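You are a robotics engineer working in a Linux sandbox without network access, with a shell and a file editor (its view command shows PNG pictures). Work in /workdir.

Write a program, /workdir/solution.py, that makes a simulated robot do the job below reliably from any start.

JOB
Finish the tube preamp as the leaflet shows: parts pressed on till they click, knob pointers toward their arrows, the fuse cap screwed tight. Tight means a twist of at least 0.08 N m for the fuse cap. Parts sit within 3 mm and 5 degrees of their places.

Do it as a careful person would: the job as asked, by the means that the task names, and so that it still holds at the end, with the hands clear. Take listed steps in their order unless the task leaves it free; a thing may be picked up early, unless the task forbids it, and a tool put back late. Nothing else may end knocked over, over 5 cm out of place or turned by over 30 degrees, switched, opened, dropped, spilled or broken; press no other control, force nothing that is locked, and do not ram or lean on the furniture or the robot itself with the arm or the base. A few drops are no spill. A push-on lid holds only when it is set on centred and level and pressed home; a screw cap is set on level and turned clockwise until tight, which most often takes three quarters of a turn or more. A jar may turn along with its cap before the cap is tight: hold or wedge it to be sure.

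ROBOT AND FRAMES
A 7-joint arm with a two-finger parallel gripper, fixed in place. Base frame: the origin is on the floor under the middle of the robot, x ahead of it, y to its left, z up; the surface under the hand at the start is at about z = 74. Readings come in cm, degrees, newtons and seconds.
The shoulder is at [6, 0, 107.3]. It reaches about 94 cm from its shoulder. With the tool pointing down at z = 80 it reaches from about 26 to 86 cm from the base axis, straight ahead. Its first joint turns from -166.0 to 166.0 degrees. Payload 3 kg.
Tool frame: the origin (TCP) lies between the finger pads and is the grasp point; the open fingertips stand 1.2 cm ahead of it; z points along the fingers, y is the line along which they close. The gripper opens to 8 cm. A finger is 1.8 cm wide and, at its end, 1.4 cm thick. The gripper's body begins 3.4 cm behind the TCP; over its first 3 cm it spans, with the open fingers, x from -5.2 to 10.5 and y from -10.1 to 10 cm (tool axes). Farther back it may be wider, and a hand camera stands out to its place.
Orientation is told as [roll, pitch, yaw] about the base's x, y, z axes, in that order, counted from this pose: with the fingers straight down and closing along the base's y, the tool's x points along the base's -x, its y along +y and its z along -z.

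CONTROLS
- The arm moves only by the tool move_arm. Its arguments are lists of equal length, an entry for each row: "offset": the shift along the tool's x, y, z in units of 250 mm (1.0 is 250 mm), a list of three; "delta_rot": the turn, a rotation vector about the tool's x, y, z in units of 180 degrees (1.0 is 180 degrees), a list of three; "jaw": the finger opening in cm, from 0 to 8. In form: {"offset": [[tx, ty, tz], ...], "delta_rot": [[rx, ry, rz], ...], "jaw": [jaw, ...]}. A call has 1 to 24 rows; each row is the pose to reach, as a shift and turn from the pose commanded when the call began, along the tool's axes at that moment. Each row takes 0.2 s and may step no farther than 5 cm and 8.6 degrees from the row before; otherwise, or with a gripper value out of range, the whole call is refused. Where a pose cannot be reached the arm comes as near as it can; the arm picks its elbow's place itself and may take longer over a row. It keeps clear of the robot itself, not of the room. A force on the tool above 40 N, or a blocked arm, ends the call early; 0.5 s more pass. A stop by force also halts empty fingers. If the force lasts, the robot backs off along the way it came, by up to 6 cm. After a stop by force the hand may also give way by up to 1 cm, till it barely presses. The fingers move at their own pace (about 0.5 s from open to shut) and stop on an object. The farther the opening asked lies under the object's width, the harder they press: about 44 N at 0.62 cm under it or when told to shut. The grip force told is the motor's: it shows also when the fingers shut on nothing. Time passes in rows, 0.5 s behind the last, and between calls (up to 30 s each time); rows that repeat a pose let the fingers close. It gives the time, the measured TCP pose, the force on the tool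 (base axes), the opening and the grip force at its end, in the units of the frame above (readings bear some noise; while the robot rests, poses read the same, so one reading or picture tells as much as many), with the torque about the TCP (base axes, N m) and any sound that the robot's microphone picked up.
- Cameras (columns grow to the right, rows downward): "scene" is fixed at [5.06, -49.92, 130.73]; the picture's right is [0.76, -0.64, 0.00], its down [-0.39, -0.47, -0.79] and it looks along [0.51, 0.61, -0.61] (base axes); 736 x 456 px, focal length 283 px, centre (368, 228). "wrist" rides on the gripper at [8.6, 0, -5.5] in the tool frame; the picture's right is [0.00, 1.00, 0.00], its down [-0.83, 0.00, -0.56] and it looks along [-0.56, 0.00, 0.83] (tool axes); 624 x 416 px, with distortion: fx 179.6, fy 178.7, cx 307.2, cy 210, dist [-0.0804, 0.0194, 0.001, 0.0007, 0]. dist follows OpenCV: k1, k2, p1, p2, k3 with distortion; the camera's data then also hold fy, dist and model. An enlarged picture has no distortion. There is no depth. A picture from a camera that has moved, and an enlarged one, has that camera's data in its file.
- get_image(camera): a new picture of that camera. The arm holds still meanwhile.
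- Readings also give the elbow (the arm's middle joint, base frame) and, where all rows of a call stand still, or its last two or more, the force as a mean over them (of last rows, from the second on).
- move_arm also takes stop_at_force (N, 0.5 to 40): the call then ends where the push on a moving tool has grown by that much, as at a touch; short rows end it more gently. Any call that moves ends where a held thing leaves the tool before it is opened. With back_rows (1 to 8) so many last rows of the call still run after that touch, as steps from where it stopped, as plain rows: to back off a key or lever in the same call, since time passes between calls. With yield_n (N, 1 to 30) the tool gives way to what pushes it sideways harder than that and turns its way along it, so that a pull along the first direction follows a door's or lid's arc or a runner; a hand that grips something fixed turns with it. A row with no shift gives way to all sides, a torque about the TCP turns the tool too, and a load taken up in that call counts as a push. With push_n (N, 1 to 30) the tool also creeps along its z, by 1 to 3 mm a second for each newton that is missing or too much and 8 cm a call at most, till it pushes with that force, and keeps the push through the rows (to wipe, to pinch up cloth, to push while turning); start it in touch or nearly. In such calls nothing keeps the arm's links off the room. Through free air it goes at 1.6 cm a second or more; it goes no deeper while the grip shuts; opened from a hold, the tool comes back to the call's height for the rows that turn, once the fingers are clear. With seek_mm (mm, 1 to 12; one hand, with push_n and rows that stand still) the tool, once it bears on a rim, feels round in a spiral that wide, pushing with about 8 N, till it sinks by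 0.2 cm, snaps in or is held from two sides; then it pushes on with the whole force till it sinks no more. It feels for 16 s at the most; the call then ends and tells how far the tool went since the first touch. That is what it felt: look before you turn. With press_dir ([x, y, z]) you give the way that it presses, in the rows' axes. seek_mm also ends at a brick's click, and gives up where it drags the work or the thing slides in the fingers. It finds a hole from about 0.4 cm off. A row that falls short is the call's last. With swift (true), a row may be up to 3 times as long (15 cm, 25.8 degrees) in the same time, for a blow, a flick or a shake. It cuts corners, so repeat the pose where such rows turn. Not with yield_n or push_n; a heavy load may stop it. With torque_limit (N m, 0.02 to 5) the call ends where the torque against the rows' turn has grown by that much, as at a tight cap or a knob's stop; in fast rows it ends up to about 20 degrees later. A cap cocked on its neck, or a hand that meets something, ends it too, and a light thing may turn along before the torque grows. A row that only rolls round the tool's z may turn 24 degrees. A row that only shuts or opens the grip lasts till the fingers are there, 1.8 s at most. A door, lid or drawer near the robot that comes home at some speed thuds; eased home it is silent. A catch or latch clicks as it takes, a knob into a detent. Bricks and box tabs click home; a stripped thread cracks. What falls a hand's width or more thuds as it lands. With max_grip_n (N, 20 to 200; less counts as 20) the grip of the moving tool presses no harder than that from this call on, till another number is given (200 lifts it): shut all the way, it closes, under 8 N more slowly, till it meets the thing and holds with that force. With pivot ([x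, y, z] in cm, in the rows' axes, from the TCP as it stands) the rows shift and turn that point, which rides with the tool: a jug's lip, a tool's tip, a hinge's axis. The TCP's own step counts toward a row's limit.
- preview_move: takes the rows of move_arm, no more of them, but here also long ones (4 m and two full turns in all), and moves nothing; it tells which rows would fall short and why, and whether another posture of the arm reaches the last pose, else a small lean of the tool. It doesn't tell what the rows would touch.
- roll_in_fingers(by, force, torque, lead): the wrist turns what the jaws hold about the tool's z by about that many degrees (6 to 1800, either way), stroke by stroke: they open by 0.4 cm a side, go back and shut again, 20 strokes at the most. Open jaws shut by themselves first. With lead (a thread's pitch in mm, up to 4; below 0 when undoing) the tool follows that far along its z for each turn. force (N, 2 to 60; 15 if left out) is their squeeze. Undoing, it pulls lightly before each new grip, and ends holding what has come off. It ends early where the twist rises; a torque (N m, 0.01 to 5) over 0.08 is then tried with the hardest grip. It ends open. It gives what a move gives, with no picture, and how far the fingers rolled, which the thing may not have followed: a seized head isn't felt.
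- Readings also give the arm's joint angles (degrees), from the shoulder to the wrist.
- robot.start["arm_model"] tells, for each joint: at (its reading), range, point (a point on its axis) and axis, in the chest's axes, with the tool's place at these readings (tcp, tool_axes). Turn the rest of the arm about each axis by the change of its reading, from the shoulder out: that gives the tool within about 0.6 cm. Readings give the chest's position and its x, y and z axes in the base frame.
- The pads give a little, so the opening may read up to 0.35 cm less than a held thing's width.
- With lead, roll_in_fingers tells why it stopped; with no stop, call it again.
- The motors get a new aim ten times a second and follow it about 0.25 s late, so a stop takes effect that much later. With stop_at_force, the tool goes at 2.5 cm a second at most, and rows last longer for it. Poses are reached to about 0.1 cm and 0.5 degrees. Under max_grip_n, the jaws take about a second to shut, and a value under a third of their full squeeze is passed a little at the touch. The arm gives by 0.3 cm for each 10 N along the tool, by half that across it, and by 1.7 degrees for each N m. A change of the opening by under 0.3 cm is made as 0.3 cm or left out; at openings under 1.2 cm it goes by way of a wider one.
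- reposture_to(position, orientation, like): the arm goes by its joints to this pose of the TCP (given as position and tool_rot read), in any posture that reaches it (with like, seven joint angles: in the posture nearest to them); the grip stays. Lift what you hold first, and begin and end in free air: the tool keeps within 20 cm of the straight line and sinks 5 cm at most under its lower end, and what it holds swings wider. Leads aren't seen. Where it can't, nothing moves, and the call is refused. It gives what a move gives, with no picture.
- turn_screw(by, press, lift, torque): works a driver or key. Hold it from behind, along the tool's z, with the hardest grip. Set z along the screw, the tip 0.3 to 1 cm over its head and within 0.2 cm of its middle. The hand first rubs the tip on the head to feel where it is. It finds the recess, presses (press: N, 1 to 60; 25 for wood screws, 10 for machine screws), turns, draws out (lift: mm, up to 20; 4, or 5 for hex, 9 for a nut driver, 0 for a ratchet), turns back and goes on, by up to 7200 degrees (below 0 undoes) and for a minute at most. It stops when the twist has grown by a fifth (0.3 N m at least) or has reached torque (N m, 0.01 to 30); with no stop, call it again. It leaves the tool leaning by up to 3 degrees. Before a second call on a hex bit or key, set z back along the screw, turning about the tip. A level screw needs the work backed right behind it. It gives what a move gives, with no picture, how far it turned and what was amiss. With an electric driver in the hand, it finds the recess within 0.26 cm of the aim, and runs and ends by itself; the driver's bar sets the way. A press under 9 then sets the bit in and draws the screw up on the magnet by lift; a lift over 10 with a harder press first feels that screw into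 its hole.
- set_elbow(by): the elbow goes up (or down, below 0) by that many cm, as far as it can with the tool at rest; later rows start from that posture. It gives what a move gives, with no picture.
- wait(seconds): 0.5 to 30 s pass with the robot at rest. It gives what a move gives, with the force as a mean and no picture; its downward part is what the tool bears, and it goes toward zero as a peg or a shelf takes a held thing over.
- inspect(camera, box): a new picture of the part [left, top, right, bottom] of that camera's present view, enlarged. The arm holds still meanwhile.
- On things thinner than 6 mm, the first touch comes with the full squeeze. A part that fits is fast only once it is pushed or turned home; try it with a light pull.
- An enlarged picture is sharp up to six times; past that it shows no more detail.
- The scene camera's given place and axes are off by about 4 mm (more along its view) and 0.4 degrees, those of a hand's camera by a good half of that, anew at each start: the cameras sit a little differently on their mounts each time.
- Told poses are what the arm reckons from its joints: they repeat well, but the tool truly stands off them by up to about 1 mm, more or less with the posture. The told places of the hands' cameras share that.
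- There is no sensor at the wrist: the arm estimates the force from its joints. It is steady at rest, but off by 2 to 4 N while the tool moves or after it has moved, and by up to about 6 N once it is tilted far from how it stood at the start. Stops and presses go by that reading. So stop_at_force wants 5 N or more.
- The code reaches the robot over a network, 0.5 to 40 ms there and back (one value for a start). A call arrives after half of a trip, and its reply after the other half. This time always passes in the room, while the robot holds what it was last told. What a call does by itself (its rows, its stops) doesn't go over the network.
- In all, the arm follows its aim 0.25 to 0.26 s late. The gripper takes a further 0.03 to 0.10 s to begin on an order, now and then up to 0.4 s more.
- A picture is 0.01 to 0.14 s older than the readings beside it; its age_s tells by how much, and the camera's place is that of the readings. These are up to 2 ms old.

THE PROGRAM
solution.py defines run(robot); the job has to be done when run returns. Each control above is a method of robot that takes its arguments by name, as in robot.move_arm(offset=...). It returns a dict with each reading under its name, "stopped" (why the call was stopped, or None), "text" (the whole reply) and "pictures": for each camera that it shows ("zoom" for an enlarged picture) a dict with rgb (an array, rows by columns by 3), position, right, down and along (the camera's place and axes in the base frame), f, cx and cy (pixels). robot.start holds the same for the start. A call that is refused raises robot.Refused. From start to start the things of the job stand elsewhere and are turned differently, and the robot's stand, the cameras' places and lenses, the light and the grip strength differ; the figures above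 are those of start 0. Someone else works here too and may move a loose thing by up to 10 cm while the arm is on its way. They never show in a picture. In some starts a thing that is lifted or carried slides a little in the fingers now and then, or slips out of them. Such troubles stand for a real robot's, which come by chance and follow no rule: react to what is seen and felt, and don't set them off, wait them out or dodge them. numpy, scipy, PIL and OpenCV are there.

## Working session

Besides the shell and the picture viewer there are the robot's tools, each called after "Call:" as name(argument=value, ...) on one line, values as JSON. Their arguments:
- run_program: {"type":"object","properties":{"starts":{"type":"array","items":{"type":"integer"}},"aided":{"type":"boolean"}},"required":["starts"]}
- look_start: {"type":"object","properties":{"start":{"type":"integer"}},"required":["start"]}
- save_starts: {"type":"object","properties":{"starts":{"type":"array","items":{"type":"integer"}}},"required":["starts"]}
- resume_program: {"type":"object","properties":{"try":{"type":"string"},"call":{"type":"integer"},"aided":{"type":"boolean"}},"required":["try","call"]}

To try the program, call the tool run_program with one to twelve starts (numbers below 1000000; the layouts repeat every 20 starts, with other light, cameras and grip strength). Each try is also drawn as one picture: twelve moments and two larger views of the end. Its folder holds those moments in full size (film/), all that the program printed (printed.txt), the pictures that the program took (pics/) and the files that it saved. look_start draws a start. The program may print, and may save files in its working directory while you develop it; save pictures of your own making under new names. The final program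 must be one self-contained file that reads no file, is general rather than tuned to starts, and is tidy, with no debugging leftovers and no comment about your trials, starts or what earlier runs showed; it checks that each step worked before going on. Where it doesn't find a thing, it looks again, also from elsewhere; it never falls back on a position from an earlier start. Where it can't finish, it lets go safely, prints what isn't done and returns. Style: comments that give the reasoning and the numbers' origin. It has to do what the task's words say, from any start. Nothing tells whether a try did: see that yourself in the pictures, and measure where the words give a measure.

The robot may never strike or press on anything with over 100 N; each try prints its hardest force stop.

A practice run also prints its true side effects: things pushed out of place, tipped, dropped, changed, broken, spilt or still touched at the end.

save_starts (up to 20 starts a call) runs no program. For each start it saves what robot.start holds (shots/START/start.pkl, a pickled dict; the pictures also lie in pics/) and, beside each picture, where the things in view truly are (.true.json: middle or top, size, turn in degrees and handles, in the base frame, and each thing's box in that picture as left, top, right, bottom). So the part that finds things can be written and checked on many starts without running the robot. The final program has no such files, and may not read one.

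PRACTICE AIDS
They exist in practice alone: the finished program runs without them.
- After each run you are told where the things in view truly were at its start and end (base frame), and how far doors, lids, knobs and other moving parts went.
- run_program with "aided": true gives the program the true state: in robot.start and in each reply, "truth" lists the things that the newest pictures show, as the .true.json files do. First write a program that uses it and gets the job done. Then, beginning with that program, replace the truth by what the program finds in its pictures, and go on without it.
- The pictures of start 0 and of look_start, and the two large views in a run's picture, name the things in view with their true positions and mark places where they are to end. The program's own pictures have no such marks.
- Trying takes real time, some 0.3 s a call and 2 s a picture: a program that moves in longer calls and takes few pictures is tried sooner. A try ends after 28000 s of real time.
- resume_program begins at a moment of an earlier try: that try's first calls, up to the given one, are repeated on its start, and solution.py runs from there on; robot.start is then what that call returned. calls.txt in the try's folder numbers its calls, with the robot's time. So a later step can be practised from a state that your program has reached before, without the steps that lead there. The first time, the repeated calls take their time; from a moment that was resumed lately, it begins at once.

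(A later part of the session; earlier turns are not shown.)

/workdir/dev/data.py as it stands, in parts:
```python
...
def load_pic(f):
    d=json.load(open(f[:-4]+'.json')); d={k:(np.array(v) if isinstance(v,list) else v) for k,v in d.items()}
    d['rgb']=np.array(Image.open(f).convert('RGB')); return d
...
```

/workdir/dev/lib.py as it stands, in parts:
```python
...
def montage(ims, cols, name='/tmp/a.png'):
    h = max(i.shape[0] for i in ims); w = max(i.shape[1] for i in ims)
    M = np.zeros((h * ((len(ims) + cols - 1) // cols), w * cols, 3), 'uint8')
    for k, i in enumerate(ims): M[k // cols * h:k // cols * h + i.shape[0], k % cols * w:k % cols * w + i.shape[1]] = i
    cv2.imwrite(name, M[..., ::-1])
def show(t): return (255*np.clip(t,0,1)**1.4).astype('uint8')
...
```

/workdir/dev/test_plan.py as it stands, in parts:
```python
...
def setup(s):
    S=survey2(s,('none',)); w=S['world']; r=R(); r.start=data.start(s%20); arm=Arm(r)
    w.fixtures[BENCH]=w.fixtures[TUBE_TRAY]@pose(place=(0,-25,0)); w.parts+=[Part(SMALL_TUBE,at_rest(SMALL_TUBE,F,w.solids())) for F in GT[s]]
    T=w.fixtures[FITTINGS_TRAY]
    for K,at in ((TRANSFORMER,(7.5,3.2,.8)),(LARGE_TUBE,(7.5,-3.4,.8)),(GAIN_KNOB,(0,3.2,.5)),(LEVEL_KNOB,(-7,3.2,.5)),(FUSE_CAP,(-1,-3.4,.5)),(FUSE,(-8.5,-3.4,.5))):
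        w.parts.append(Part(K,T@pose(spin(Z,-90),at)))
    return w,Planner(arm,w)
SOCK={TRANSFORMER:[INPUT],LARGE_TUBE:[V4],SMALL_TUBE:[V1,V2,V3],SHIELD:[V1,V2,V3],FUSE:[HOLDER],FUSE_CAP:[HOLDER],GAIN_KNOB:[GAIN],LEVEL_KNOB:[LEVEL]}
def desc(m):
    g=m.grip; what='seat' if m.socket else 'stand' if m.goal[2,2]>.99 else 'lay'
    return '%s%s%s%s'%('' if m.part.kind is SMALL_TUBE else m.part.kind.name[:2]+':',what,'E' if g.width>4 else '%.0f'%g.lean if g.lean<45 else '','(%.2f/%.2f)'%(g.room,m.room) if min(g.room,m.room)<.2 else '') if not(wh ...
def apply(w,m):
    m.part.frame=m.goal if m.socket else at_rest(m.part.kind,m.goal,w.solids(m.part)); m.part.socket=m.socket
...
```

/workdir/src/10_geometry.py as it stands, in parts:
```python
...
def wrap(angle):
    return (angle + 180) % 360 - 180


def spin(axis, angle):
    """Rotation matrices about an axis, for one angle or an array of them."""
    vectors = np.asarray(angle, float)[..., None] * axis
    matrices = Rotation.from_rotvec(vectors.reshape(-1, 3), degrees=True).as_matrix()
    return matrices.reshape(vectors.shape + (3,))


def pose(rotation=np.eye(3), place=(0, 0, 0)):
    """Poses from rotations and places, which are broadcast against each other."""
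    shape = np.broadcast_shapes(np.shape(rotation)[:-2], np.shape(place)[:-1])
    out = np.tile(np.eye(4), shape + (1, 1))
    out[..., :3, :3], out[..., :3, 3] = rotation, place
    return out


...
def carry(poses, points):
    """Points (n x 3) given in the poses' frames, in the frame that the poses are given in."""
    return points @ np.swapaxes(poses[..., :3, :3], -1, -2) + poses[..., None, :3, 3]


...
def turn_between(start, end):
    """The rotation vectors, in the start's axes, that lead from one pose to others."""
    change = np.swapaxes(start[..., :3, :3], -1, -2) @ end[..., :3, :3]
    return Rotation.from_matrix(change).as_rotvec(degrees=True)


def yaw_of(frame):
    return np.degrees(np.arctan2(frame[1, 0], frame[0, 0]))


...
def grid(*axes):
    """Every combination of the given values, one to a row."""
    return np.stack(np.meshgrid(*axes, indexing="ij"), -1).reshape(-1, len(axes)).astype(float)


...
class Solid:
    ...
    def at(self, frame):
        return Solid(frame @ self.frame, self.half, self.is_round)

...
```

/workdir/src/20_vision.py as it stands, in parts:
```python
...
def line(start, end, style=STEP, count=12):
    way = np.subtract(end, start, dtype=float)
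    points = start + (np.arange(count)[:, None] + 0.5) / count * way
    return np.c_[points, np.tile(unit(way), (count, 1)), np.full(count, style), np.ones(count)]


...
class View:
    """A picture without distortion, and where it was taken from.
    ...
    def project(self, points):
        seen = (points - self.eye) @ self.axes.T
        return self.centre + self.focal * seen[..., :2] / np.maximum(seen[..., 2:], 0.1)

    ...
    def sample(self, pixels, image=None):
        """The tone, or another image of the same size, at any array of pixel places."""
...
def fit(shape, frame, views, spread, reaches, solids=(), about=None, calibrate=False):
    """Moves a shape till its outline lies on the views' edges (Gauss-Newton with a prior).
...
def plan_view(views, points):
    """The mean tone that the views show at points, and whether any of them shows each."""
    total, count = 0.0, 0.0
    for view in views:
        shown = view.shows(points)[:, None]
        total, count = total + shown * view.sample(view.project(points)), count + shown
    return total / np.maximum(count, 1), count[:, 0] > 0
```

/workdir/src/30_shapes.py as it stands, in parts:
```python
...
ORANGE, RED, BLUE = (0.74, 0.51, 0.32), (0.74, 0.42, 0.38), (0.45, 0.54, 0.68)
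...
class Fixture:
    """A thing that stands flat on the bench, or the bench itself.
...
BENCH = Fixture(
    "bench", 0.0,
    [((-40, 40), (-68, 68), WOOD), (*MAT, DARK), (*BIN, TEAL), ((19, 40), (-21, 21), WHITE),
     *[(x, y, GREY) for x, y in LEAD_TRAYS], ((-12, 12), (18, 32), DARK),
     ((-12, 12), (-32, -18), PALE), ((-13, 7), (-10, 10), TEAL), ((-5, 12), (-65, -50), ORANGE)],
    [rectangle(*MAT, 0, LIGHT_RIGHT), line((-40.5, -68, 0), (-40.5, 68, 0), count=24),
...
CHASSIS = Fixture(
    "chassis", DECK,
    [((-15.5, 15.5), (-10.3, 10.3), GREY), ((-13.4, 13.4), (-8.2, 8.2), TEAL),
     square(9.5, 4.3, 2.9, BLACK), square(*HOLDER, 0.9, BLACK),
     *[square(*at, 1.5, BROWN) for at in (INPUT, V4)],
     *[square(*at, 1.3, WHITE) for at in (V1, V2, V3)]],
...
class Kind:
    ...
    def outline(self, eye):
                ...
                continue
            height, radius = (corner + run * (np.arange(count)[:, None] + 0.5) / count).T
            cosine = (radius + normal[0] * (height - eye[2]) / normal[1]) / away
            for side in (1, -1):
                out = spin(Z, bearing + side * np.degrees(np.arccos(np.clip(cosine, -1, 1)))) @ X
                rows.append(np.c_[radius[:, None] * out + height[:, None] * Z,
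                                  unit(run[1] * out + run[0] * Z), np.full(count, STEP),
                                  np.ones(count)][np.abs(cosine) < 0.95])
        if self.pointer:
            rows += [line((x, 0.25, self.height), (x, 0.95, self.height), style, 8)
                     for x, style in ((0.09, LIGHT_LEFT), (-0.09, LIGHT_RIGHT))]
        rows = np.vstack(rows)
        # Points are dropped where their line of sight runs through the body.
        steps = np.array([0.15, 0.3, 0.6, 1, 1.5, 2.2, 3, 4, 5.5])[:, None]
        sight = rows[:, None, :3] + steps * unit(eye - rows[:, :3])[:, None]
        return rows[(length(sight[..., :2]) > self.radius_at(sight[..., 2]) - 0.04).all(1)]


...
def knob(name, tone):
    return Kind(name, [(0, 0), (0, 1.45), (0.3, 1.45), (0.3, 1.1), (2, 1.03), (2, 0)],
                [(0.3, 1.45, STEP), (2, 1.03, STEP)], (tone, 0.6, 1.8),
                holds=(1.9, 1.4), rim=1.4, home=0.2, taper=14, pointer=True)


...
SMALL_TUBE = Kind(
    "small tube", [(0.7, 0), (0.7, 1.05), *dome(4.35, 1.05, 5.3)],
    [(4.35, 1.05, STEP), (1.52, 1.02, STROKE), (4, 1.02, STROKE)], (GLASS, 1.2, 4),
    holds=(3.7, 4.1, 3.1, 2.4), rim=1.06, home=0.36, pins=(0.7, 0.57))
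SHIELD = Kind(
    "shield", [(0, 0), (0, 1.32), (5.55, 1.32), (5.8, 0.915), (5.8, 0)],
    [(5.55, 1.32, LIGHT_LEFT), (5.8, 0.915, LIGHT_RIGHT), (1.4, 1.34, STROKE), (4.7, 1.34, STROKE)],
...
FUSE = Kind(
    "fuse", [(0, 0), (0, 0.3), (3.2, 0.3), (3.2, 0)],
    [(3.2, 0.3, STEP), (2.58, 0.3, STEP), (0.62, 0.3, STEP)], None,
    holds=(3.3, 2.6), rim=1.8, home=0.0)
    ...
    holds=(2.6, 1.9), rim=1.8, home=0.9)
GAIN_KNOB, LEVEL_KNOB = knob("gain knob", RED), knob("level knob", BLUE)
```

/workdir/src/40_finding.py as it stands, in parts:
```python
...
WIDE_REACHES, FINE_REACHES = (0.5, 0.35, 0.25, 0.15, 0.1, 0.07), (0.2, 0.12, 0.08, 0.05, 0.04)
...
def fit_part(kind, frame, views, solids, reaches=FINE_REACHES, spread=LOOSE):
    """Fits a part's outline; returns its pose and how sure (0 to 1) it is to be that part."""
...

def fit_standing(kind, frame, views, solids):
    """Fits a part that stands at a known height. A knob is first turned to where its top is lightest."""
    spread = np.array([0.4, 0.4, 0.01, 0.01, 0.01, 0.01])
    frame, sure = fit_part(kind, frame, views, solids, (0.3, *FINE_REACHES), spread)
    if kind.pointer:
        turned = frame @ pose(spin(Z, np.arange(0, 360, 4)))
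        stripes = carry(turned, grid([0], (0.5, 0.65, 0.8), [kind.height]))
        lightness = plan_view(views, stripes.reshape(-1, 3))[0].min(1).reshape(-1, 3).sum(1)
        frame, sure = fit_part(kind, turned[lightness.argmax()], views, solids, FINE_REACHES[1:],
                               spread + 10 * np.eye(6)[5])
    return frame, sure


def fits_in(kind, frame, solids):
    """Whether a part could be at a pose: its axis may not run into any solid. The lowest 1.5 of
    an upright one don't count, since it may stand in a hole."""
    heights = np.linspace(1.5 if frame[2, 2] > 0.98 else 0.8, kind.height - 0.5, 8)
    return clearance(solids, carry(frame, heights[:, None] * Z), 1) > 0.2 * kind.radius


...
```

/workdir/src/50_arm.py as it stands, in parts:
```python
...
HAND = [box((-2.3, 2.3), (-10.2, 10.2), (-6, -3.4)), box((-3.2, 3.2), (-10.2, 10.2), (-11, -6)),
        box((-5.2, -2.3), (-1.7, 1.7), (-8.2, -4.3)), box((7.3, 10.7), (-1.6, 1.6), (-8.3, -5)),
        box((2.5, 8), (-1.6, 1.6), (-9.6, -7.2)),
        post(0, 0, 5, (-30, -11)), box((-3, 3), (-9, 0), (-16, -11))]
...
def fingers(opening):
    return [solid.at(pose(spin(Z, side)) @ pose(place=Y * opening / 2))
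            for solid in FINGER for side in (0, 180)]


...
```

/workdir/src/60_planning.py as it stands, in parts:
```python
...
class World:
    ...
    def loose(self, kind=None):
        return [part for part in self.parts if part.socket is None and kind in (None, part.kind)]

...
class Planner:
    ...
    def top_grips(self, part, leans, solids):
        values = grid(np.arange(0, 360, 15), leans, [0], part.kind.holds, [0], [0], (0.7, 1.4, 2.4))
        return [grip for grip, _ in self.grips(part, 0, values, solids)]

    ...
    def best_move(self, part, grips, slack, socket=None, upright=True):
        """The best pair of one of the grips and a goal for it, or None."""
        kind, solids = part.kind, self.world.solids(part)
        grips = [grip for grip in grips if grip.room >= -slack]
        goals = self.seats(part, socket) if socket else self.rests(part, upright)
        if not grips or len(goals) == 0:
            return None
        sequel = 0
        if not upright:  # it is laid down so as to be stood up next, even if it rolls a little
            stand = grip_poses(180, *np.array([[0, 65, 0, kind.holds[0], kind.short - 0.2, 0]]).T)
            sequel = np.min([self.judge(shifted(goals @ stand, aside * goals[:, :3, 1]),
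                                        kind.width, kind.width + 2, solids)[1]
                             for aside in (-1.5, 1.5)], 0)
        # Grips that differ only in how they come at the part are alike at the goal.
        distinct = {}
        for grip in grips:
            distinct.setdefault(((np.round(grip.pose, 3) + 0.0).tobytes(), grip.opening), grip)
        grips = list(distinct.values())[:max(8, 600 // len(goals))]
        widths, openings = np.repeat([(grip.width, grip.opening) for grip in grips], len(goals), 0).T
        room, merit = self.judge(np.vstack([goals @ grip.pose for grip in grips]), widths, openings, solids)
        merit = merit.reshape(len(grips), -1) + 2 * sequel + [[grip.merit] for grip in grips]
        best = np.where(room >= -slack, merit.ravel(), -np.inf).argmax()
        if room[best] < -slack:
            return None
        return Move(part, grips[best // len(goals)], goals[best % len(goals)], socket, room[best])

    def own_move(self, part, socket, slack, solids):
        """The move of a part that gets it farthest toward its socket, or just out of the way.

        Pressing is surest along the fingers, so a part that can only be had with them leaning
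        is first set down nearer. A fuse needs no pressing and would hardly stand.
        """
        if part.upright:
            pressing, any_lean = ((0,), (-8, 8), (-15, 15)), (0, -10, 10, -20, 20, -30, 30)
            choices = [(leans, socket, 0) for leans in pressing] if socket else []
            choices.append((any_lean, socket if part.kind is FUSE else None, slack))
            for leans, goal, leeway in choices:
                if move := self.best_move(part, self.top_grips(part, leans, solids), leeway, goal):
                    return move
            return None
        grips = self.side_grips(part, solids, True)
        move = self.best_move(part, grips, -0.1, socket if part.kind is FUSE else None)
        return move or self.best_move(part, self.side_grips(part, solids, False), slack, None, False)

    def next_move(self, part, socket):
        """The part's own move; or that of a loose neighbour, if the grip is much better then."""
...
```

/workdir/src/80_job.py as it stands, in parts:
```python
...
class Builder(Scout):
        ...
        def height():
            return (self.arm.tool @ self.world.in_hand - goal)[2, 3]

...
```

```bash
cd /workdir; python3 - <<'E'
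p='src/30_shapes.py'; s=open(p).read()
s=s.replace("""[(0, 0), (0, 1.32), (5.55, 1.32), (5.8, 0.915), (5.8, 0)],""","""[(0, 0), (0, 1.32), (5.55, 1.32), (5.55, 0)],""")
s=s.replace("holds=(1.9, 1.4), rim=1.4","holds=(1.9, 2.4, 1.4), rim=1.4")
open(p,'w').write(s)
p='src/60_planning.py'; s=open(p).read()
s=s.replace("""        values = grid(np.arange(0, 360, 15), leans, [0], part.kind.holds, [0], [0], (0.7, 1.4, 2.4))
""","""        turns = np.arange(0, 360, 7.5 if part.kind.pointer else 15)
        values = grid(turns, leans, [0], part.kind.holds, [0], [0], (0.7, 1.4, 2.4))
""")
old=s[s.index("            pressing, any_lean"):s.index("            for leans, goal, leeway")]
new='''            any_lean = (0, -10, 10, -20, 20, -30, 30)
            choices = [((0,), socket, 0), ((-8, 8), socket, 0), ((-15, 15), socket, 0),
                       ((-22, -15, -8, 0, 8, 15, 22), socket, 0.1)] if socket else []
            choices.append((any_lean, socket if part.kind is FUSE else None, slack))
'''
s=s.replace(old,new)
s=s.replace("[:max(8, 600 // len(goals))]","[:max(8, 1500 // len(goals))]")
open(p,'w').write(s)
E
cat > dev/test_seat.py <<'E'
exec(open('/workdir/dev/test_plan.py').read().split("if __name__")[0])
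def job2(k):
    rng=np.random.default_rng(k)
    w,P=setup(35 if k%2 else 25); t=time.time()
    b=w.fixtures[BENCH]
    w.fixtures[CHASSIS]=b@pose(spin(Z,rng.uniform(0,360)),(rng.uniform(-11,2) if k%4==0 else rng.uniform(-2,2.5),rng.uniform(-2,2),0))
    for p,x in zip(w.loose(SMALL_TUBE),(0,7,14)): p.frame=b@pose(place=(-28,x,0))
    out=[]
    for K,socks in SOCK.items():
        for so in socks:
            for n in range(4):
                L=w.loose(K); m=P.next_move(L[0],so)
                if m is None: out.append('STUCK '+K.name); L[0].socket=so; break
                out.append(desc(m)); apply(w,m)
                if m.socket: break
    return k,w.fixtures[CHASSIS][:2,3],round(yaw_of(w.fixtures[CHASSIS])),out,time.time()-t
if __name__=='__main__':
  cv2.setNumThreads(1)
  with mp.Pool(2) as pl:
    for k,c,y,o,t in pl.imap(job2,range(int(sys.argv[1]),int(sys.argv[2]))): print(k,c,y,'%.0fs'%t,' '.join(o),flush=True)
E
sed -i "s/if min(g.room,m.room)<.2 else/if min(g.room,m.room)<.05 else/; s/min(g.room,m.room)>.2) else/min(g.room,m.room)>.05) else/" dev/test_plan.py
export OMP_NUM_THREADS=1; python3 dev/test_plan.py 35 1; time python3 dev/test_seat.py 0 28
```

```text
35 23s layE stand layE stand layE stand . la:seat8 seat8 . . sh:seat8 sh:seat8 sh:stand30 . . . ga:seat8(0.35/-0.06) .
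1 18s stand layE stand sh:stand10 layE stand . . . . . . . . . . ga:seat0(0.35/0.01) le:seat0(0.20/0.01)
0 [66.55 16.25] -130 3s . . . . . . . sh:seat15 . . . le:seat0(0.10/0.00)
1 [81.29 11.65] -176 27s tr:seat8 la:seat8 seat22(0.35/-0.09) . . sh:seat22 sh:seat8 sh:stand30 . . . ga:stand0 ga:stand0 ga:stand0 ga:stand0 .
2 [73.37 19.37] 94 2s . . . . . . . sh:seat15 . . . .
3 [78.09 14.3 ] 31 7s . la:seat8 . . . . sh:seat8 sh:stand30(-0.26/0.35) . fu:seat15(0.35/0.01) fu:seat15 . .
4 [69.68 20.01] -20 2s . . . . . . . sh:seat15 . . . .
5 [80.65 13.14] -70 4s . la:seat8 . . . . sh:seat8 sh:stand30 . . . ga:seat0(0.35/0.01) .
6 [73.58 17.59] -166 2s . . . . . . . sh:seat15 . . . le:seat0(0.35/0.01)
7 [81.06 14.18] -135 11s tr:seat15 la:seat8 seat15 . . sh:seat15 sh:seat8 sh:stand30 . . . ga:seat15(0.04/0.09) .
8 [75.87 17.4 ] 118 2s . . . . . . . sh:seat15 . . ga:seat0(0.35/0.01) .
9 [78.31 13.5 ] -47 5s . la:seat8 . . . . sh:seat8 sh:stand30 . . . . .
10 [72.97 19.43] -16 2s . . . . . . . sh:seat15 . . . .
11 [79.26 13.49] 46 6s . la:seat8 . . . . sh:seat8 sh:stand30(-0.05/0.35) . fu:seat15(0.35/0.01) fu:seat15 . .
12 [75.35 16.88] 91 2s . . . . . . . sh:seat15 . . ga:seat0(0.35/0.01) .
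13 [80.87 14.32] -49 5s . la:seat8 . . . . sh:seat8 sh:stand30 . . . . .
14 [73.66 18.93] -61 2s . . . . . . . sh:seat15 . . . .
15 [80.68 12.46] -111 6s tr:seat15 la:seat8 seat8 . . sh:seat8 sh:seat8 sh:stand30 . . . ga:seat0(0.35/0.01) .
16 [68.64 16.47] -156 2s . . . . . . . sh:seat15 . . . le:seat0(0.35/0.01)
17 [77.74 13.32] -56 5s . la:seat8 . . . . sh:seat8 sh:stand30 . . . ga:seat0(0.35/0.01) .
18 [75.27 17.25] 144 3s . . . . . . . sh:seat15 . . ga:seat8(0.34/0.00) le:seat0(0.35/0.01)
19 [81.18 12.17] 151 22s . la:seat8 seat15 . . sh:seat15 sh:seat8 sh:stand30 . . . ga:stand0 ga:stand0 ga:stand0 ga:stand0 le:seat0(0.35/0.02)
20 [69.04 16.58] 101 2s . . . . . . . sh:seat15 . . . le:seat0(0.35/0.00)
21 [79.75 13.92] -79 8s tr:seat8 la:seat8 . . . . sh:seat8 sh:stand30(0.00/0.35) . . . ga:seat0(0.35/0.01) .
22 [72.94 16.47] 132 2s . . . . . . . sh:seat15 . . ga:seat0(0.35/0.01) le:seat0(0.35/0.01)
23 [79.9 11.6] -110 5s tr:seat8 la:seat8 . . . . sh:seat8 sh:stand30 . . . ga:seat0(0.08/0.01) .
24 [68.3  18.39] 119 2s . . . . . . . sh:seat15 . . . .
25 [77.01 11.96] 58 5s . la:seat8 . . . . sh:seat8 sh:stand30 . fu:seat8 fu:seat8 . le:seat0(0.35/0.02)
26 [73.1  16.39] 177 2s . . . . . . . sh:seat15 . . . .
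27 [78.42 11.57] -109 6s tr:seat8 la:seat8 . . . . sh:seat8 sh:stand30 . . . ga:seat22(0.34/-0.08) .
real	1m18.888s
user	2m24.744s
sys	0m7.248s
```

```bash
cd /workdir; for s in 23 25 30 35 36 38; do echo == $s; grep -A2 "INSTALL\|SET DOWN" runs/024_start$s/trace.txt | grep "in hand" | sed 's/.*true-est//' | awk '{gsub(/[\[\]]/,""); m=sqrt($1*$1+$2*$2+$3*$3); printf "%.2f(%s) ", m, $5}'; echo; grep "TROUBLE\|examine" runs/024_start$s/trace.txt | cut -c1-140; done
```

```text
== 23
0.27(88/90) 0.09(1/0) 0.23(0/0) 0.15(94/90) 0.47(2/0) 0.14(0/0) 0.17(0/0) 0.05(1/1) 0.17(0/0) 0.11(0/0) 0.14(0/0) 0.23(1/0) 0.19(0/0) 0.13(1/0) 0.06(0/0) 0.15(0/0) 0.02(1/0) 
[c72 p24 t92]   examine small tube [72.45 28.97 75.53] True true-est [ 0.05 -0.14 -0.07] tilt 90/89
[c85 p27 t108]   examine small tube [63.44 36.44 78.09] True true-est [ 0.09 -0.05 -0.02] tilt 0/0
[c94 p29 t118]   examine small tube [76.17 23.44 75.45] True true-est [ 0.03 -0.07 -0.01] tilt 90/92
[c125 p34 t160]   examine small tube [38.9  33.83 75.05] True true-est [ 0.04 -0.05  0.05] tilt 90/90
[c200 p45 t268]   examine small tube [31.38 28.76 75.05] True true-est [ 0.12 -0.04  0.02] tilt 90/91
== 25
0.39(84/90) 0.13(2/0) 0.14(0/0) 0.13(0/0) 0.05(96/90) 0.07(0/0) 0.06(91/90) 0.10(1/0) 0.10(0/0) 0.16(0/0) 0.06(0/0) 0.04(0/0) 0.06(1/0) 0.14(0/0) 0.10(1/0) 0.18(0/0) 0.05(0/0) 0.04(0/0) 0.05(0/0) 0.09(0/0) 
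[c68 p24 t82]   examine small tube [62.93 47.68 75.93] True true-est [-0.03  0.    0.01] tilt 90/88
[c76 p26 t92]   examine small tube [70.89 32.98 75.61] True true-est [ 0.02  0.06 -0.11] tilt 90/92
[c85 p28 t102]   examine small tube [85.04 36.06 76.07] True true-est [ 0.01 -0.    0.14] tilt 90/89
[c116 p33 t150]   examine small tube [51.63 41.53 75.05] True true-est [ 0.08 -0.01 -0.02] tilt 90/92
[c213 p47 t291]   examine small tube [54.1  44.09 75.05] True true-est [-0.    0.02  0.05] tilt 90/90
[c265 p55 t363]   examine small tube [54.12 44.09 75.05] True true-est [ 0.05 -0.02  0.04] tilt 90/90
[c641 p106 t1012] TROUBLE the level knob did not click
== 30
0.17(91/90) 0.09(2/0) 0.17(95/90) 0.20(1/0) 0.13(0/0) 0.08(95/90) 0.11(1/0) 0.10(0/0) 0.10(0/0) 0.10(0/0) 0.18(1/0) 0.17(0/0) 0.21(0/0) 0.16(1/0) 0.18(0/0) 0.11(0/0) 0.19(0/0) 0.18(0/0) 0.09(0/0) 
[c70 p24 t81]   examine small tube [50.82 41.93 74.93] True true-est [-0.11  0.08  0.04] tilt 90/90
[c79 p26 t96]   examine small tube [79.67 47.02 75.48] True true-est [-0.09  0.12  0.03] tilt 90/91
[c89 p28 t105]   examine small tube [57.77 48.85 75.98] True true-est [-0.17  0.13  0.06] tilt 93/94
[c118 p33 t141]   examine small tube [36.86 41.31 75.05] True true-est [-0.19  0.04 -0.11] tilt 90/88
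[c168 p41 t210]   examine small tube [46.89 43.82 75.05] True true-est [-0.1   0.11  0.02] tilt 90/91
[c189 p44 t241] TROUBLE no grip can be had on the small tube
[c212 p47 t285] TROUBLE no grip can be had on the small tube
[c243 p52 t335]   examine small tube [36.86 28.85 75.05] True true-est [-0.05  0.09  0.04] tilt 90/90
[c605 p103 t906] TROUBLE the level knob did not click
== 35
0.13(90/90) 0.05(1/0) 0.33(94/90) 0.05(0/0) 0.13(87/90) 0.08(1/0) 0.02(0/0) 0.08(0/0) 0.05(1/0) 0.07(0/0) 0.02(0/0) 0.09(0/0) 0.18(0/0) 0.14(0/0) 0.18(0/0) 0.08(0/0) 0.05(1/0) 0.11(0/0) 
[c71 p24 t85]   examine small tube [79.63 23.99 75.59] True true-est [ 0.01  0.09 -0.06] tilt 90/90
[c79 p26 t93]   examine small tube [67.04 23.4  75.4 ] True true-est [0.05 0.08 0.05] tilt 90/90
[c88 p28 t102]   examine small tube [79.15 27.43 75.51] True true-est [-0.06  0.03 -0.07] tilt 90/90
[c118 p33 t145]   examine small tube [46.79 39.14 75.05] True true-est [-0.    0.03  0.05] tilt 90/90
[c171 p41 t217]   examine small tube [54.42 39.12 75.05] True true-est [0.01 0.08 0.04] tilt 90/90
[c222 p49 t283]   examine small tube [54.33 39.07 75.05] True true-est [0.03 0.08 0.03] tilt 90/90
[c582 p99 t871] TROUBLE the gain knob did not click
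== 36
0.14(89/90) 0.12(1/0) 0.10(100/90) 0.13(0/0) 0.10(90/90) 0.16(0/0) 0.13(0/0) 0.16(0/0) 0.22(1/0) 0.10(0/0) 0.16(0/0) 0.25(1/0) 0.17(0/0) 0.14(0/0) 0.18(0/0) 0.15(0/0) 0.10(0/0) 
[c71 p24 t89]   examine small tube [74.25 25.62 75.71] True true-est [ 0.06 -0.09 -0.02] tilt 81/82
[c80 p26 t99]   examine small tube [52.91 32.71 75.87] True true-est [ 0.16 -0.09 -0.05] tilt 90/90
[c89 p28 t108]   examine small tube [73.98 33.7  76.57] True true-est [ 0.11 -0.06 -0.12] tilt 101/99
[c119 p33 t144]   examine small tube [38.92 29.03 75.05] True true-est [ 0.05 -0.01 -0.07] tilt 90/89
[c172 p41 t218]   examine small tube [41.41 14.03 75.05] True true-est [ 0.04 -0.06  0.04] tilt 90/90
[c225 p49 t298]   examine small tube [38.97 -8.41 75.05] True true-est [ 0.08 -0.09  0.05] tilt 90/90
[c558 p96 t827] TROUBLE the gain knob did not click
== 38
0.18(87/90) 0.03(0/0) 0.07(1/0) 0.15(92/90) 0.12(1/0) 0.08(90/90) 0.09(1/0) 0.06(1/0) 0.05(0/0) 0.03(0/0) 0.10(0/0) 0.09(0/0) 0.16(1/1) 0.15(0/0) 0.09(1/0) 0.06(0/0) 0.11(0/0) 0.09(1/0) 0.04(1/0) 
[c69 p24 t83]   examine small tube [31.4  70.77 75.97] True true-est [ 0.02 -0.01  0.01] tilt 90/90
[c77 p26 t93]   examine small tube [34.48 77.85 76.  ] True true-est [ 0.1  -0.06  0.  ] tilt 90/89
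[c86 p28 t103]   examine small tube [17.84 66.82 76.18] True true-est [0.04 0.01 0.02] tilt 90/90
[c116 p33 t142]   examine small tube [10.67 51.79 75.05] True true-est [0.06 0.01 0.04] tilt 90/90
[c191 p44 t260]   examine small tube [10.62 41.2  75.05] True true-est [ 0.08 -0.04 -0.07] tilt 90/90
[c243 p52 t331]   examine small tube [35.33 23.5  75.05] True true-est [ 0.03 -0.    0.05] tilt 90/90
[c608 p103 t916] TROUBLE the level knob did not click
```

```bash
cd /workdir; grep -v "push_n\|chassis share" runs/024_start30/trace.txt | awk '/TAKE transformer/{exit} {print}' | cut -c1-190 | tail -62
```

```text
[c28 p8 t30]   scan [69.2  -7.22 74.  ] 14
    standing transformer sure 0.68 shift [-0.1  -0.01] 
    standing large tube sure 0.53 shift [-0.06  0.01] 
    standing gain knob sure 0.79 shift [-0.12 -0.04] 
    standing level knob sure 0.74 shift [-0.14 -0.09] 
    standing fuse cap sure 0.67 shift [-0.1  -0.05] 
    standing fuse sure 0.61 shift [-0.09 -0.09] 
[c38 p10 t42]   scan [69.26 43.   74.  ] 25
    standing shield sure 0.63 shift [-0.09 -0.18] 
    standing shield sure 0.66 shift [-0.08 -0.11] 
    standing shield sure 0.69 shift [-0.08 -0.05] 
    pin_down 0.64
[c70 p24 t81]   examine small tube [50.82 41.93 74.93] True true-est [-0.11  0.08  0.04] tilt 90/90
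    pin_down 0.74
[c79 p26 t96]   examine small tube [79.67 47.02 75.48] True true-est [-0.09  0.12  0.03] tilt 90/91
    pin_down 0.61
[c89 p28 t105]   examine small tube [57.77 48.85 75.98] True true-est [-0.17  0.13  0.06] tilt 93/94
[c89 p28 t105] TAKE small tube [50.81 42.02 75.06] lean 88 tilt 2 short 0.66 open 3.84 room 0.35
    in hand: width 1.98 mid shift [0.   0.   0.08] foot [ 0.   -0.01  0.15] turn [ 0.01 -1.45 -0.24] | true-est [-0.12  0.11 -0.1 ] tilt 90/90
[c100 p30 t124]  SET DOWN lying [34.33 40.41 75.05]
    in hand: width 1.98 mid shift [ 0.05 -0.03  0.04] foot [ 0.04 -0.05  0.14] turn [ 0.06 -2.16 -0.32] | true-est [-0.14  0.01 -0.09] tilt 91/90
     . 106  {'stop_at_force': 7} [37.62, 41.58, 75.76] foot 75.11 F [-1.4, -1.3, 2.8] w 1.96 stopped in row 8: the force on the tool changed by as much as was asked; the commanded pos  
    pin_down 0.56
[c118 p33 t141]   examine small tube [36.86 41.31 75.05] True true-est [-0.19  0.04 -0.11] tilt 90/88
[c118 p33 t141] TAKE small tube [36.89 41.26 75.11] lean 63 tilt 25 short 0.79 open 3.60 room 0.35
    in hand: width 1.96 mid shift [-0.38  0.02  0.3 ] foot [-0.36  0.02  0.33] turn [0.03 0.79 0.07] | true-est [-0.07  0.08  0.03] tilt 90/88
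[c130 p35 t159]  SET DOWN upright [36.82 41.32 74.  ]
    in hand: width 1.96 mid shift [-0.08  0.    0.03] foot [-0.11  0.02 -0.02] turn [-0.15 -1.22 -0.29] | true-est [-0.03  0.08 -0.02] tilt 2/0
     . 136  {'stop_at_force': 7} [36.03, 41.36, 78.2] foot 74.05 F [1.3, -1.0, 4.0] w 1.96 stopped in row 8: the force on the tool changed by as much as was asked; the commanded pos  
[c139 p36 t173] TAKE small tube [57.67 48.87 76.04] ends tilt 3 short 0.65 open 7.21 room 0.35
    in hand: width 5.24 mid shift [-0.05  0.01 -0.08] foot [-0.05  0.01 -0.09] turn [-0.2  -0.15  0.02] | true-est [-0.07  0.11  0.22] tilt 92/87
[c150 p38 t190]  SET DOWN lying [45.5  46.11 75.05]
    in hand: width 5.24 mid shift [-0.02 -0.03 -0.08] foot [-0.02 -0.03 -0.09] turn [-0.32 -0.02  0.07] | true-est [-0.1   0.06  0.12] tilt 95/90
     . 156  {'stop_at_force': 7} [46.93, 43.85, 75.71] foot 75.06 F [2.9, -1.3, 2.3] w 5.24 stopped in row 8: the force on the tool changed by as much as was asked; the commanded pos  
    pin_down 0.71
[c168 p41 t210]   examine small tube [46.89 43.82 75.05] True true-est [-0.1   0.11  0.02] tilt 90/91
[c168 p41 t210] TAKE small tube [47.5  44.09 75.08] lean 66 tilt 25 short 0.82 open 3.69 room 0.31
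    in hand: width 1.96 mid shift [ 0.42 -0.   -0.1 ] foot [ 0.48 -0.02  0.02] turn [0.11 3.03 0.21] | true-est [-0.04  0.14 -0.13] tilt 90/91
[c179 p43 t226]  SET DOWN upright [39.3   6.32 74.  ]
    in hand: width 1.98 mid shift [ 0.13 -0.03  0.15] foot [ 0.23 -0.03  0.34] turn [0.17 4.81 0.11] | true-est [-0.17  0.09 -0.05] tilt 1/0
     . 186  {'stop_at_force': 7} [40.09, 6.59, 77.99] foot 74.01 F [-2.8, 0.5, 1.0] w 1.98 stopped in row 7: the force on the tool changed by as much as was asked; the commanded pos  
[c189 p44 t241] TROUBLE no grip can be had on the small tube
[c189 p44 t241] TAKE shield [75.66 39.66 77.36] lean 10 tilt 10 short 0.00 open 5.04 room 0.35
    standing shield sure 0.79 shift [-0.1  -0.05] true-est [-0.06  0.19 -0.15] tilt 0/0
    in hand: width 2.64 mid shift [-0.02  0.    0.03] foot [-0.05  0.    0.04] turn [ 0.04 -0.5  -0.01] | true-est [-0.06  0.09 -0.05] tilt 0/0
[c201 p46 t268]  SET DOWN upright [46.82 43.81 74.  ]
    in hand: width 2.64 mid shift [-0.02  0.01  0.06] foot [-0.05  0.    0.07] turn [ 0.09 -0.62 -0.01] | true-est [-0.06  0.08 -0.08] tilt 0/0
     . 209  {'stop_at_force': 7} [46.85, 43.84, 78.57] foot 73.90 F [-1.1, -0.6, -0.3] w 2.64 stopped in row 10: the force on the tool changed by as much as was asked; the commanded po  
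[c212 p47 t285] TROUBLE no grip can be had on the small tube
[c212 p47 t285] TAKE small tube [79.59 46.98 75.47] ends tilt 39 short 0.86 open 6.90 room -0.16
    in hand: width 5.24 mid shift [-0.01 -0.01  0.04] foot [-0.02 -0.01  0.01] turn [-0.61  0.02  0.27] | true-est [-0.05  0.08 -0.  ] tilt 90/86
[c223 p49 t308]  SET DOWN lying [34.78 30.52 75.05]
    in hand: width 5.24 mid shift [-0.02 -0.06  0.08] foot [-0.03 -0.06  0.05] turn [-0.59 -0.26  0.27] | true-est [-0.05  0.06  0.03] tilt 95/90
     . 231  {'stop_at_force': 7} [36.5, 28.43, 75.83] foot 75.15 F [-0.9, -1.5, 5.2] w 5.24 stopped in row 7: the force on the tool changed by as much as was asked; the commanded pos  
    pin_down 0.70
[c243 p52 t335]   examine small tube [36.86 28.85 75.05] True true-est [-0.05  0.09  0.04] tilt 90/90
[c243 p52 t335] TAKE small tube [36.75 28.71 75.06] lean 64 tilt 26 short 0.81 open 3.39 room 0.29
    in hand: width 1.96 mid shift [ 0.2  -0.01  0.2 ] foot [ 0.29 -0.02  0.38] turn [0.09 4.41 0.16] | true-est [-0.03  0.1  -0.1 ] tilt 90/91
[c255 p54 t352]  SET DOWN upright [36.81 23.82 74.  ]
    in hand: width 1.96 mid shift [0.13 0.02 0.17] foot [0.25 0.02 0.39] turn [ 0.45  5.35 -0.24] | true-est [-0.04 -0.1   0.01] tilt 1/0
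     . 262  {'stop_at_force': 7} [36.68, 24.63, 78.29] foot 74.03 F [-0.1, 1.0, 3.5] w 1.96 stopped in row 7: the force on the tool changed by as much as was asked; the commanded pos  
```

```bash
cd /workdir
cat dev/data.py | head -40; cat > dev/knobs.py <<'E'
exec(open('/workdir/dev/lib.py').read())
def logged(run):
    L=pickle.load(open(f'/workdir/runs/{run}/log.pkl','rb'))
    fs=[f for f in sorted(glob.glob(f'/workdir/runs/{run}/pics/*.png')) if '/000_' not in f]
    pics={r['pic']:r for r in L['log'] if r['what']=='pic'}
    def view(n):
        r=pics[n]; return View(data.load_pic(fs[n-1]),L['mount'],[o.at(r['tool']) for o in fingers(r['width'])+HAND[:1]],L['light'])
    return L,pics,view
RUNS=['023_start27','024_start23','024_start25','024_start30','024_start35','024_start36','024_start38']
def knob_cases(runs=RUNS):
    for run in runs:
        L,pics,view=logged(run); seen=set()
        for r in L['log']:
            if r['what']=='hand' and 'knob' in r['kind']:
                K=GAIN_KNOB if 'gain' in r['kind'] else LEVEL_KNOB
                t=[t for t in r['truth'] if t['name']==r['kind']][0]
                F=r['tool']@r['in_hand']
                if (r['kind'],r['pic']-1) not in seen:
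                    t0=[t for t in pics[r['pic']-1]['truth'] if t['name']==r['kind']][0]
                    yield run,K,'hover',view(r['pic']-1),F,t0['yaw'],r['tool']
                seen.add((r['kind'],r['pic'])); seen.add((r['kind'],r['pic']+1))
                yield run,K,'hand',view(r['pic']),F,t['yaw'],r['tool']
if __name__=='__main__':
    ims=[]
    for run,K,what,v,F,yaw,T in knob_cases(RUNS[:3]):
        F=pose(spin(Z,yaw),F[:3,3]); t=np.arange(-1.5,1.5,.015)
        P=carry(F,grid(t,t,[2.0])); ims.append(show(v.sample(v.project(P)).reshape(len(t),len(t),3)))
    montage(ims,6)
E
python3 dev/knobs.py
```

```text
import pickle, glob, json, numpy as np
from PIL import Image
def load_pic(f):
    d=json.load(open(f[:-4]+'.json')); d={k:(np.array(v) if isinstance(v,list) else v) for k,v in d.items()}
    d['rgb']=np.array(Image.open(f).convert('RGB')); return d
def survey(s):
    d=glob.glob(f'/workdir/runs/00[789]_start{s}')[0]
    tags,t0=pickle.load(open(d+'/tags.pkl','rb'))
    fs=[f for f in sorted(glob.glob(d+'/pics/*.png')) if '/000_' not in f]
    assert len(fs)==len(tags)
    out=[]; truth={}
    for f,(tag,p,R,q,tr) in zip(fs,tags):
        pic=load_pic(f); pic.update(tag=tag,p=p,R=R,q=q,file=f); out.append(pic)
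    for tr in [t0]+[t[4] for t in tags]:
        for t in tr:
            L=truth.setdefault(t['name'],[])
            if not any(np.linalg.norm(np.subtract(t['centre'],u['centre']))<0.5 for u in L): L.append(t)
    return out,truth
def start(s): return pickle.load(open(f'/workdir/shots/{s}/start.pkl','rb'))
```

View /tmp/a.png

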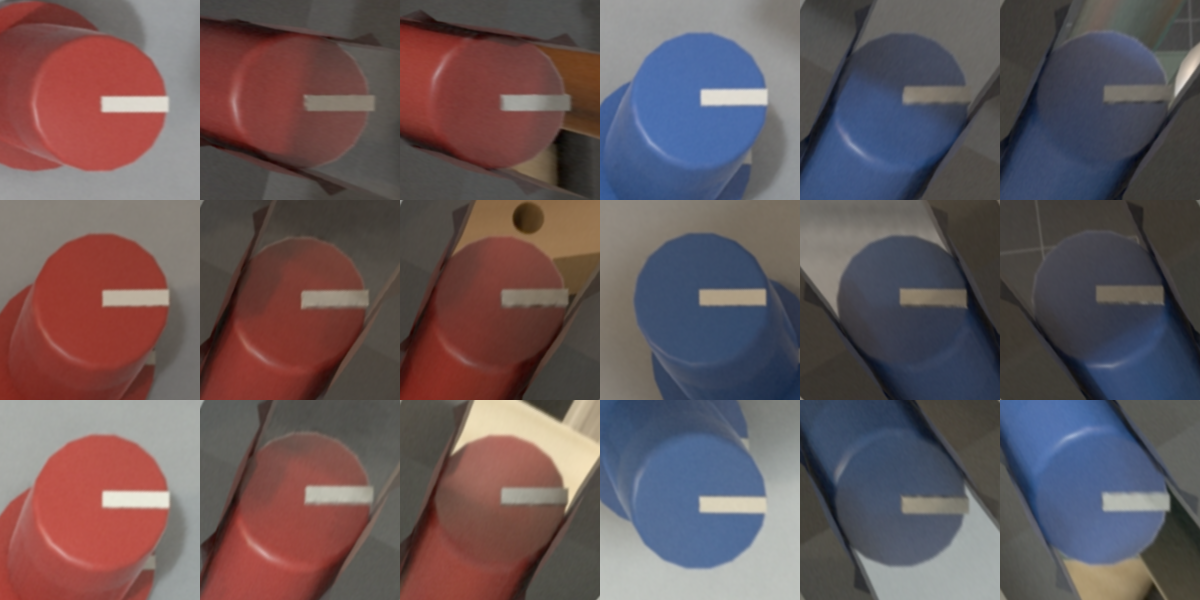

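```bash
cd /workdir; python3 - <<'E'
p='src/30_shapes.py'; s=open(p).read()
a=s.index("        if self.pointer:\n            rows +="); b=s.index("        rows = np.vstack(rows)\n        # Points are dropped")
s=s[:a]+s[b:]
s=s.replace('''GAIN_KNOB, LEVEL_KNOB = knob("gain knob", RED), knob("level knob", BLUE)''','''GAIN_KNOB, LEVEL_KNOB = knob("gain knob", RED), knob("level knob", BLUE)
POINTER = Fixture("pointer", 2, [], [line((x, 0.12, 2), (x, 0.92, 2), count=30) for x in (-0.12, 0.12)], [])''')
open(p,'w').write(s)
p='src/40_finding.py'; s=open(p).read()
a=s.index("def fit_standing"); b=s.index("def fits_in")
s=s[:a]+'''def read_pointer(frame, views):
    """An upright knob's pose, turned so that its y axis runs along its pointer.

    The pointer is where the top is palest. Its direction is then taken from its two long
    edges alone, since an error of 0.03 in the knob's place would count as 3 degrees.
    """
    turned = frame @ pose(spin(Z, np.arange(0, 360, 4)))
    stripes = carry(turned, grid([0], (0.5, 0.65, 0.8), [POINTER.level]))
    tones = plan_view(views, stripes.reshape(-1, 3))[0]
    frame = turned[(tones.min(1) / (tones.max(1) + 0.1)).reshape(-1, 3).sum(1).argmax()]
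    turns = []
    for view in views:
        stripe, share = fit(POINTER, frame, [view], (0.2, 0.01, 0.01, 0.01, 0.01, 20),
                            (0.1, 0.06, 0.04, 0.03, 0.02), about=frame @ pose(place=(0, 0.5, 2)))
        turns.append((turn_between(frame, stripe)[2], share + 1e-6))
    angles, shares = np.transpose(turns)
    return frame @ pose(spin(Z, np.average(angles, weights=shares ** 4)))


def fit_standing(kind, frame, views, solids):
    """Fits a part that stands at a known height."""
    spread = np.array([0.4, 0.4, 0.01, 0.01, 0.01, 0.01])
    frame, sure = fit_part(kind, frame, views, solids, (0.3, *FINE_REACHES), spread)
    return read_pointer(frame, views) if kind.pointer else frame, sure


'''+s[b:]
open(p,'w').write(s)
E
cat > dev/t1.py <<'E'
exec(open('/workdir/dev/knobs.py').read().split("if __name__")[0])
rng=np.random.default_rng(0); out={'hover':[],'hand':[]}
for run,K,what,v,F,yaw,T in knob_cases():
    F0=pose(F[:3,:3]@spin(Z,rng.uniform(0,360)),F[:3,3])
    if what=='hover': G,su=fit_standing(K,F0,[v],[])
    else: G=read_pointer(F0,[v])
    out[what].append(wrap(yaw_of(G)-yaw))
for k in out: print(k,np.array(out[k]).round(1))
E
python3 dev/t1.py
```

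```text
hover [ 0.1  0.6  0.8  0.4 -0.4 -0.6  0.3 -0.1  0.6 -0.2 -0.3 -0.6]
hand [ 0.2  0.1  0.9  0.9  0.6  0.1 -1.6 -1.5  0.1  0.  -0.6  0.4  0.2  0.1 -0.4 -1.   0.4  7.9 -0.2 -0.2 -0.3  0.6 -1.  -0.1]
```

```bash
cd /workdir; cat > dev/t1.py <<'E'
exec(open('/workdir/dev/knobs.py').read().split("if __name__")[0])
ims=[]
for run,K,what,v,F,yaw,T in knob_cases():
    if what=='hover': continue
    G=read_pointer(F,[v]); e=wrap(yaw_of(G)-yaw)
    F=pose(spin(Z,yaw),F[:3,3]); t=np.arange(-1.5,1.5,.015)
    P=carry(F,grid(t,t,[2.0])); im=show(v.sample(v.project(P)).reshape(len(t),len(t),3)); cv2.putText(im,'%.1f'%e,(5,20),0,.6,(255,255,0),2); ims.append(im)
montage(ims,6)
E
python3 dev/t1.py
```

```text
(no output)
```

View /tmp/a.png

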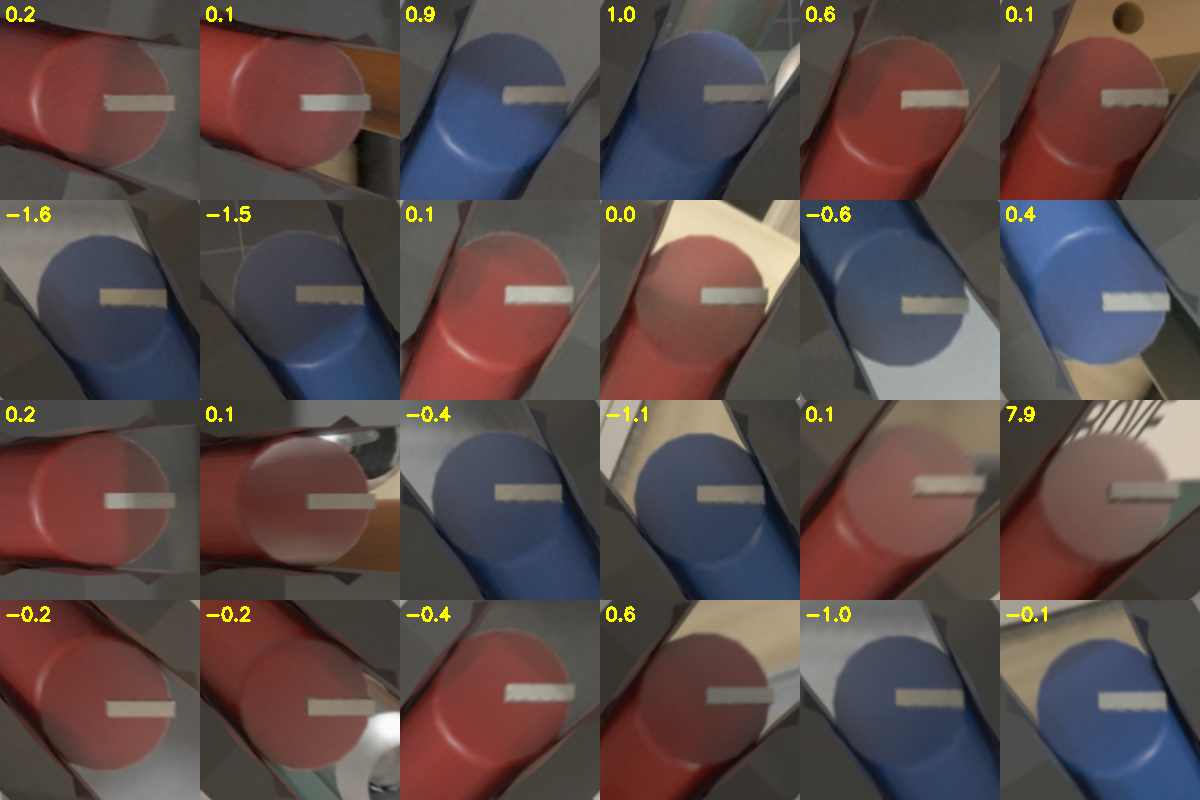

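```bash
cd /workdir; grep -h -A7 "INSTALL (-10, 0)\|INSTALL (-7, 5.3)" runs/024_start3[05]/trace.txt | cut -c1-260 | grep -v "chassis share" | head -40; grep -h "seek_mm" runs/024*/trace.txt | wc -l
```

```text
[c278 p57 t384]  INSTALL (-7, 5.3) [59.82  9.12 79.06]
    in hand: width 3.38 mid shift [-0.02 -0.01 -0.01] foot [-0.16 -0.01 -0.01] turn [ 0.08 -2.6   0.  ] | true-est [-0.07  0.07  0.  ] tilt 0/0
     . 288  {'push_n': 9} [59.81, 9.25, 84.54] foot 79.18 F [-0.04, -0.1, 3.54] w 3.38   
     . 289  {'push_n': 16} [59.86, 9.25, 84.53] foot 79.17 F [-4.28, -0.84, 14.36] w 3.38   
     . 290  {'push_n': 20} [59.85, 9.27, 84.52] foot 79.16 F [-2.77, -0.33, 18.54] w 3.38   
     . 291  {'push_n': 24} [59.86, 9.28, 84.51] foot 79.15 F [-4.31, -0.56, 23.16] w 3.38   
     . 292  {'push_n': 27} [59.82, 9.27, 84.41] foot 79.05 F [-3.25, 0.16, 26.1] w 3.38  snap 
--
[c332 p65 t454]  INSTALL (-10, 0) [65.89  8.62 79.16]
    in hand: width 2.01 mid shift [ 0.1  -0.01 -0.05] foot [ 0.13 -0.01 -0.05] turn [ 0.14  0.63 -0.  ] | true-est [0.05 0.09 0.01] tilt 0/0
     . 344  {'push_n': 9} [65.71, 8.67, 82.87] foot 79.16 F [-4.24, -0.8, 4.92] w 2.01  snap 
[c347 p67 t472] TAKE small tube [36.81 23.84 76.65] lean 0 tilt 0 short 0.00 open 3.50 room 0.35
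    standing small tube sure 0.48 shift [-0.   -0.11] true-est [-0.01  0.07 -0.05] tilt 0/0
    in hand: width 2.01 mid shift [ 0.1  -0.01 -0.07] foot [ 0.08 -0.   -0.07] turn [-0.12 -0.31 -0.  ] | true-est [-0.04  0.1   0.05] tilt 0/0
[c359 p69 t487]  INSTALL (-4, 0) [63.38 14.07 79.16]
--
[c417 p77 t571]  INSTALL (-10, 0) [65.89  8.62 78.93]
    in hand: width 2.64 mid shift [ 0.06 -0.04 -0.03] foot [ 0.02 -0.04 -0.03] turn [ 0.09 -0.78  0.  ] | true-est [ 0.01  0.12 -0.17] tilt 0/0
     . 431  {'push_n': 9} [65.88, 8.63, 83.85] foot 79.09 F [0.64, -1.1, 1.35] w 2.64   
     . 432  {'push_n': 16} [65.93, 8.62, 83.83] foot 79.07 F [-2.77, -0.17, 15.62] w 2.64   
     . 433  {'push_n': 20} [65.83, 8.61, 83.71] foot 78.95 F [-5.59, -0.71, 19.31] w 2.64  snap 
     ! follow short None [ 52.1  39.  -45.9 113.1  39.2  44.8  18.6] miss [0.04 0.02 0.78] [-0.4 -0.1  0.1]
[c436 p79 t600] TAKE shield [68.66 39.64 77.35] lean 0 tilt 0 short 0.00 open 5.04 room 0.35
--
[c255 p54 t327]  INSTALL (-7, 5.3) [84.39  8.64 79.06]
    in hand: width 3.35 mid shift [ 0.06 -0.02 -0.02] foot [-0.05 -0.01 -0.02] turn [-0.08 -1.92 -0.  ] | true-est [-0.02 -0.01  0.  ] tilt 0/0
     . 266  {'push_n': 9} [84.47, 8.72, 84.47] foot 79.15 F [0.15, 0.01, 3.58] w 3.35   
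     . 267  {'push_n': 16} [84.49, 8.72, 84.47] foot 79.15 F [-3.33, 0.31, 14.22] w 3.35   
     . 268  {'push_n': 20} [84.49, 8.72, 84.46] foot 79.14 F [-3.32, -0.05, 18.55] w 3.35   
     . 269  {'push_n': 24} [84.51, 8.72, 84.44] foot 79.12 F [-4.92, -0.39, 22.58] w 3.35   
     . 270  {'push_n': 27} [84.42, 8.72, 84.38] foot 79.06 F [-3.83, 1.03, 25.18] w 3.35  snap 
--
[c311 p62 t406]  INSTALL (-10, 0) [87.25 14.02 79.16]
    in hand: width 2.01 mid shift [ 0.04 -0.01 -0.04] foot [ 0.1  -0.02 -0.04] turn [0.19 1.32 0.02] | true-est [0.04 0.02 0.02] tilt 1/0
     . 322  {'push_n': 9} [87.19, 14.02, 83.35] foot 79.26 F [0.63, -0.77, 4.14] w 2.01   
     . 323  {'push_n': 16} [87.22, 14.01, 83.33] foot 79.24 F [-5.57, -1.78, 15.22] w 2.01   
     . 324  {'push_n': 20} [87.14, 14.0, 83.24] foot 79.15 F [-4.96, -2.21, 19.16] w 2.01  snap 
     ! follow short None [  -3.7   71.5   29.6   45.2  -29.9   61.1 -183.3] miss [0.07 0.07 1.26] [0.  0.6 0. ]
[c327 p64 t432] TAKE small tube [54.25 11.52 76.65] lean 0 tilt 0 short 0.00 open 3.50 room 0.35
--
11
```

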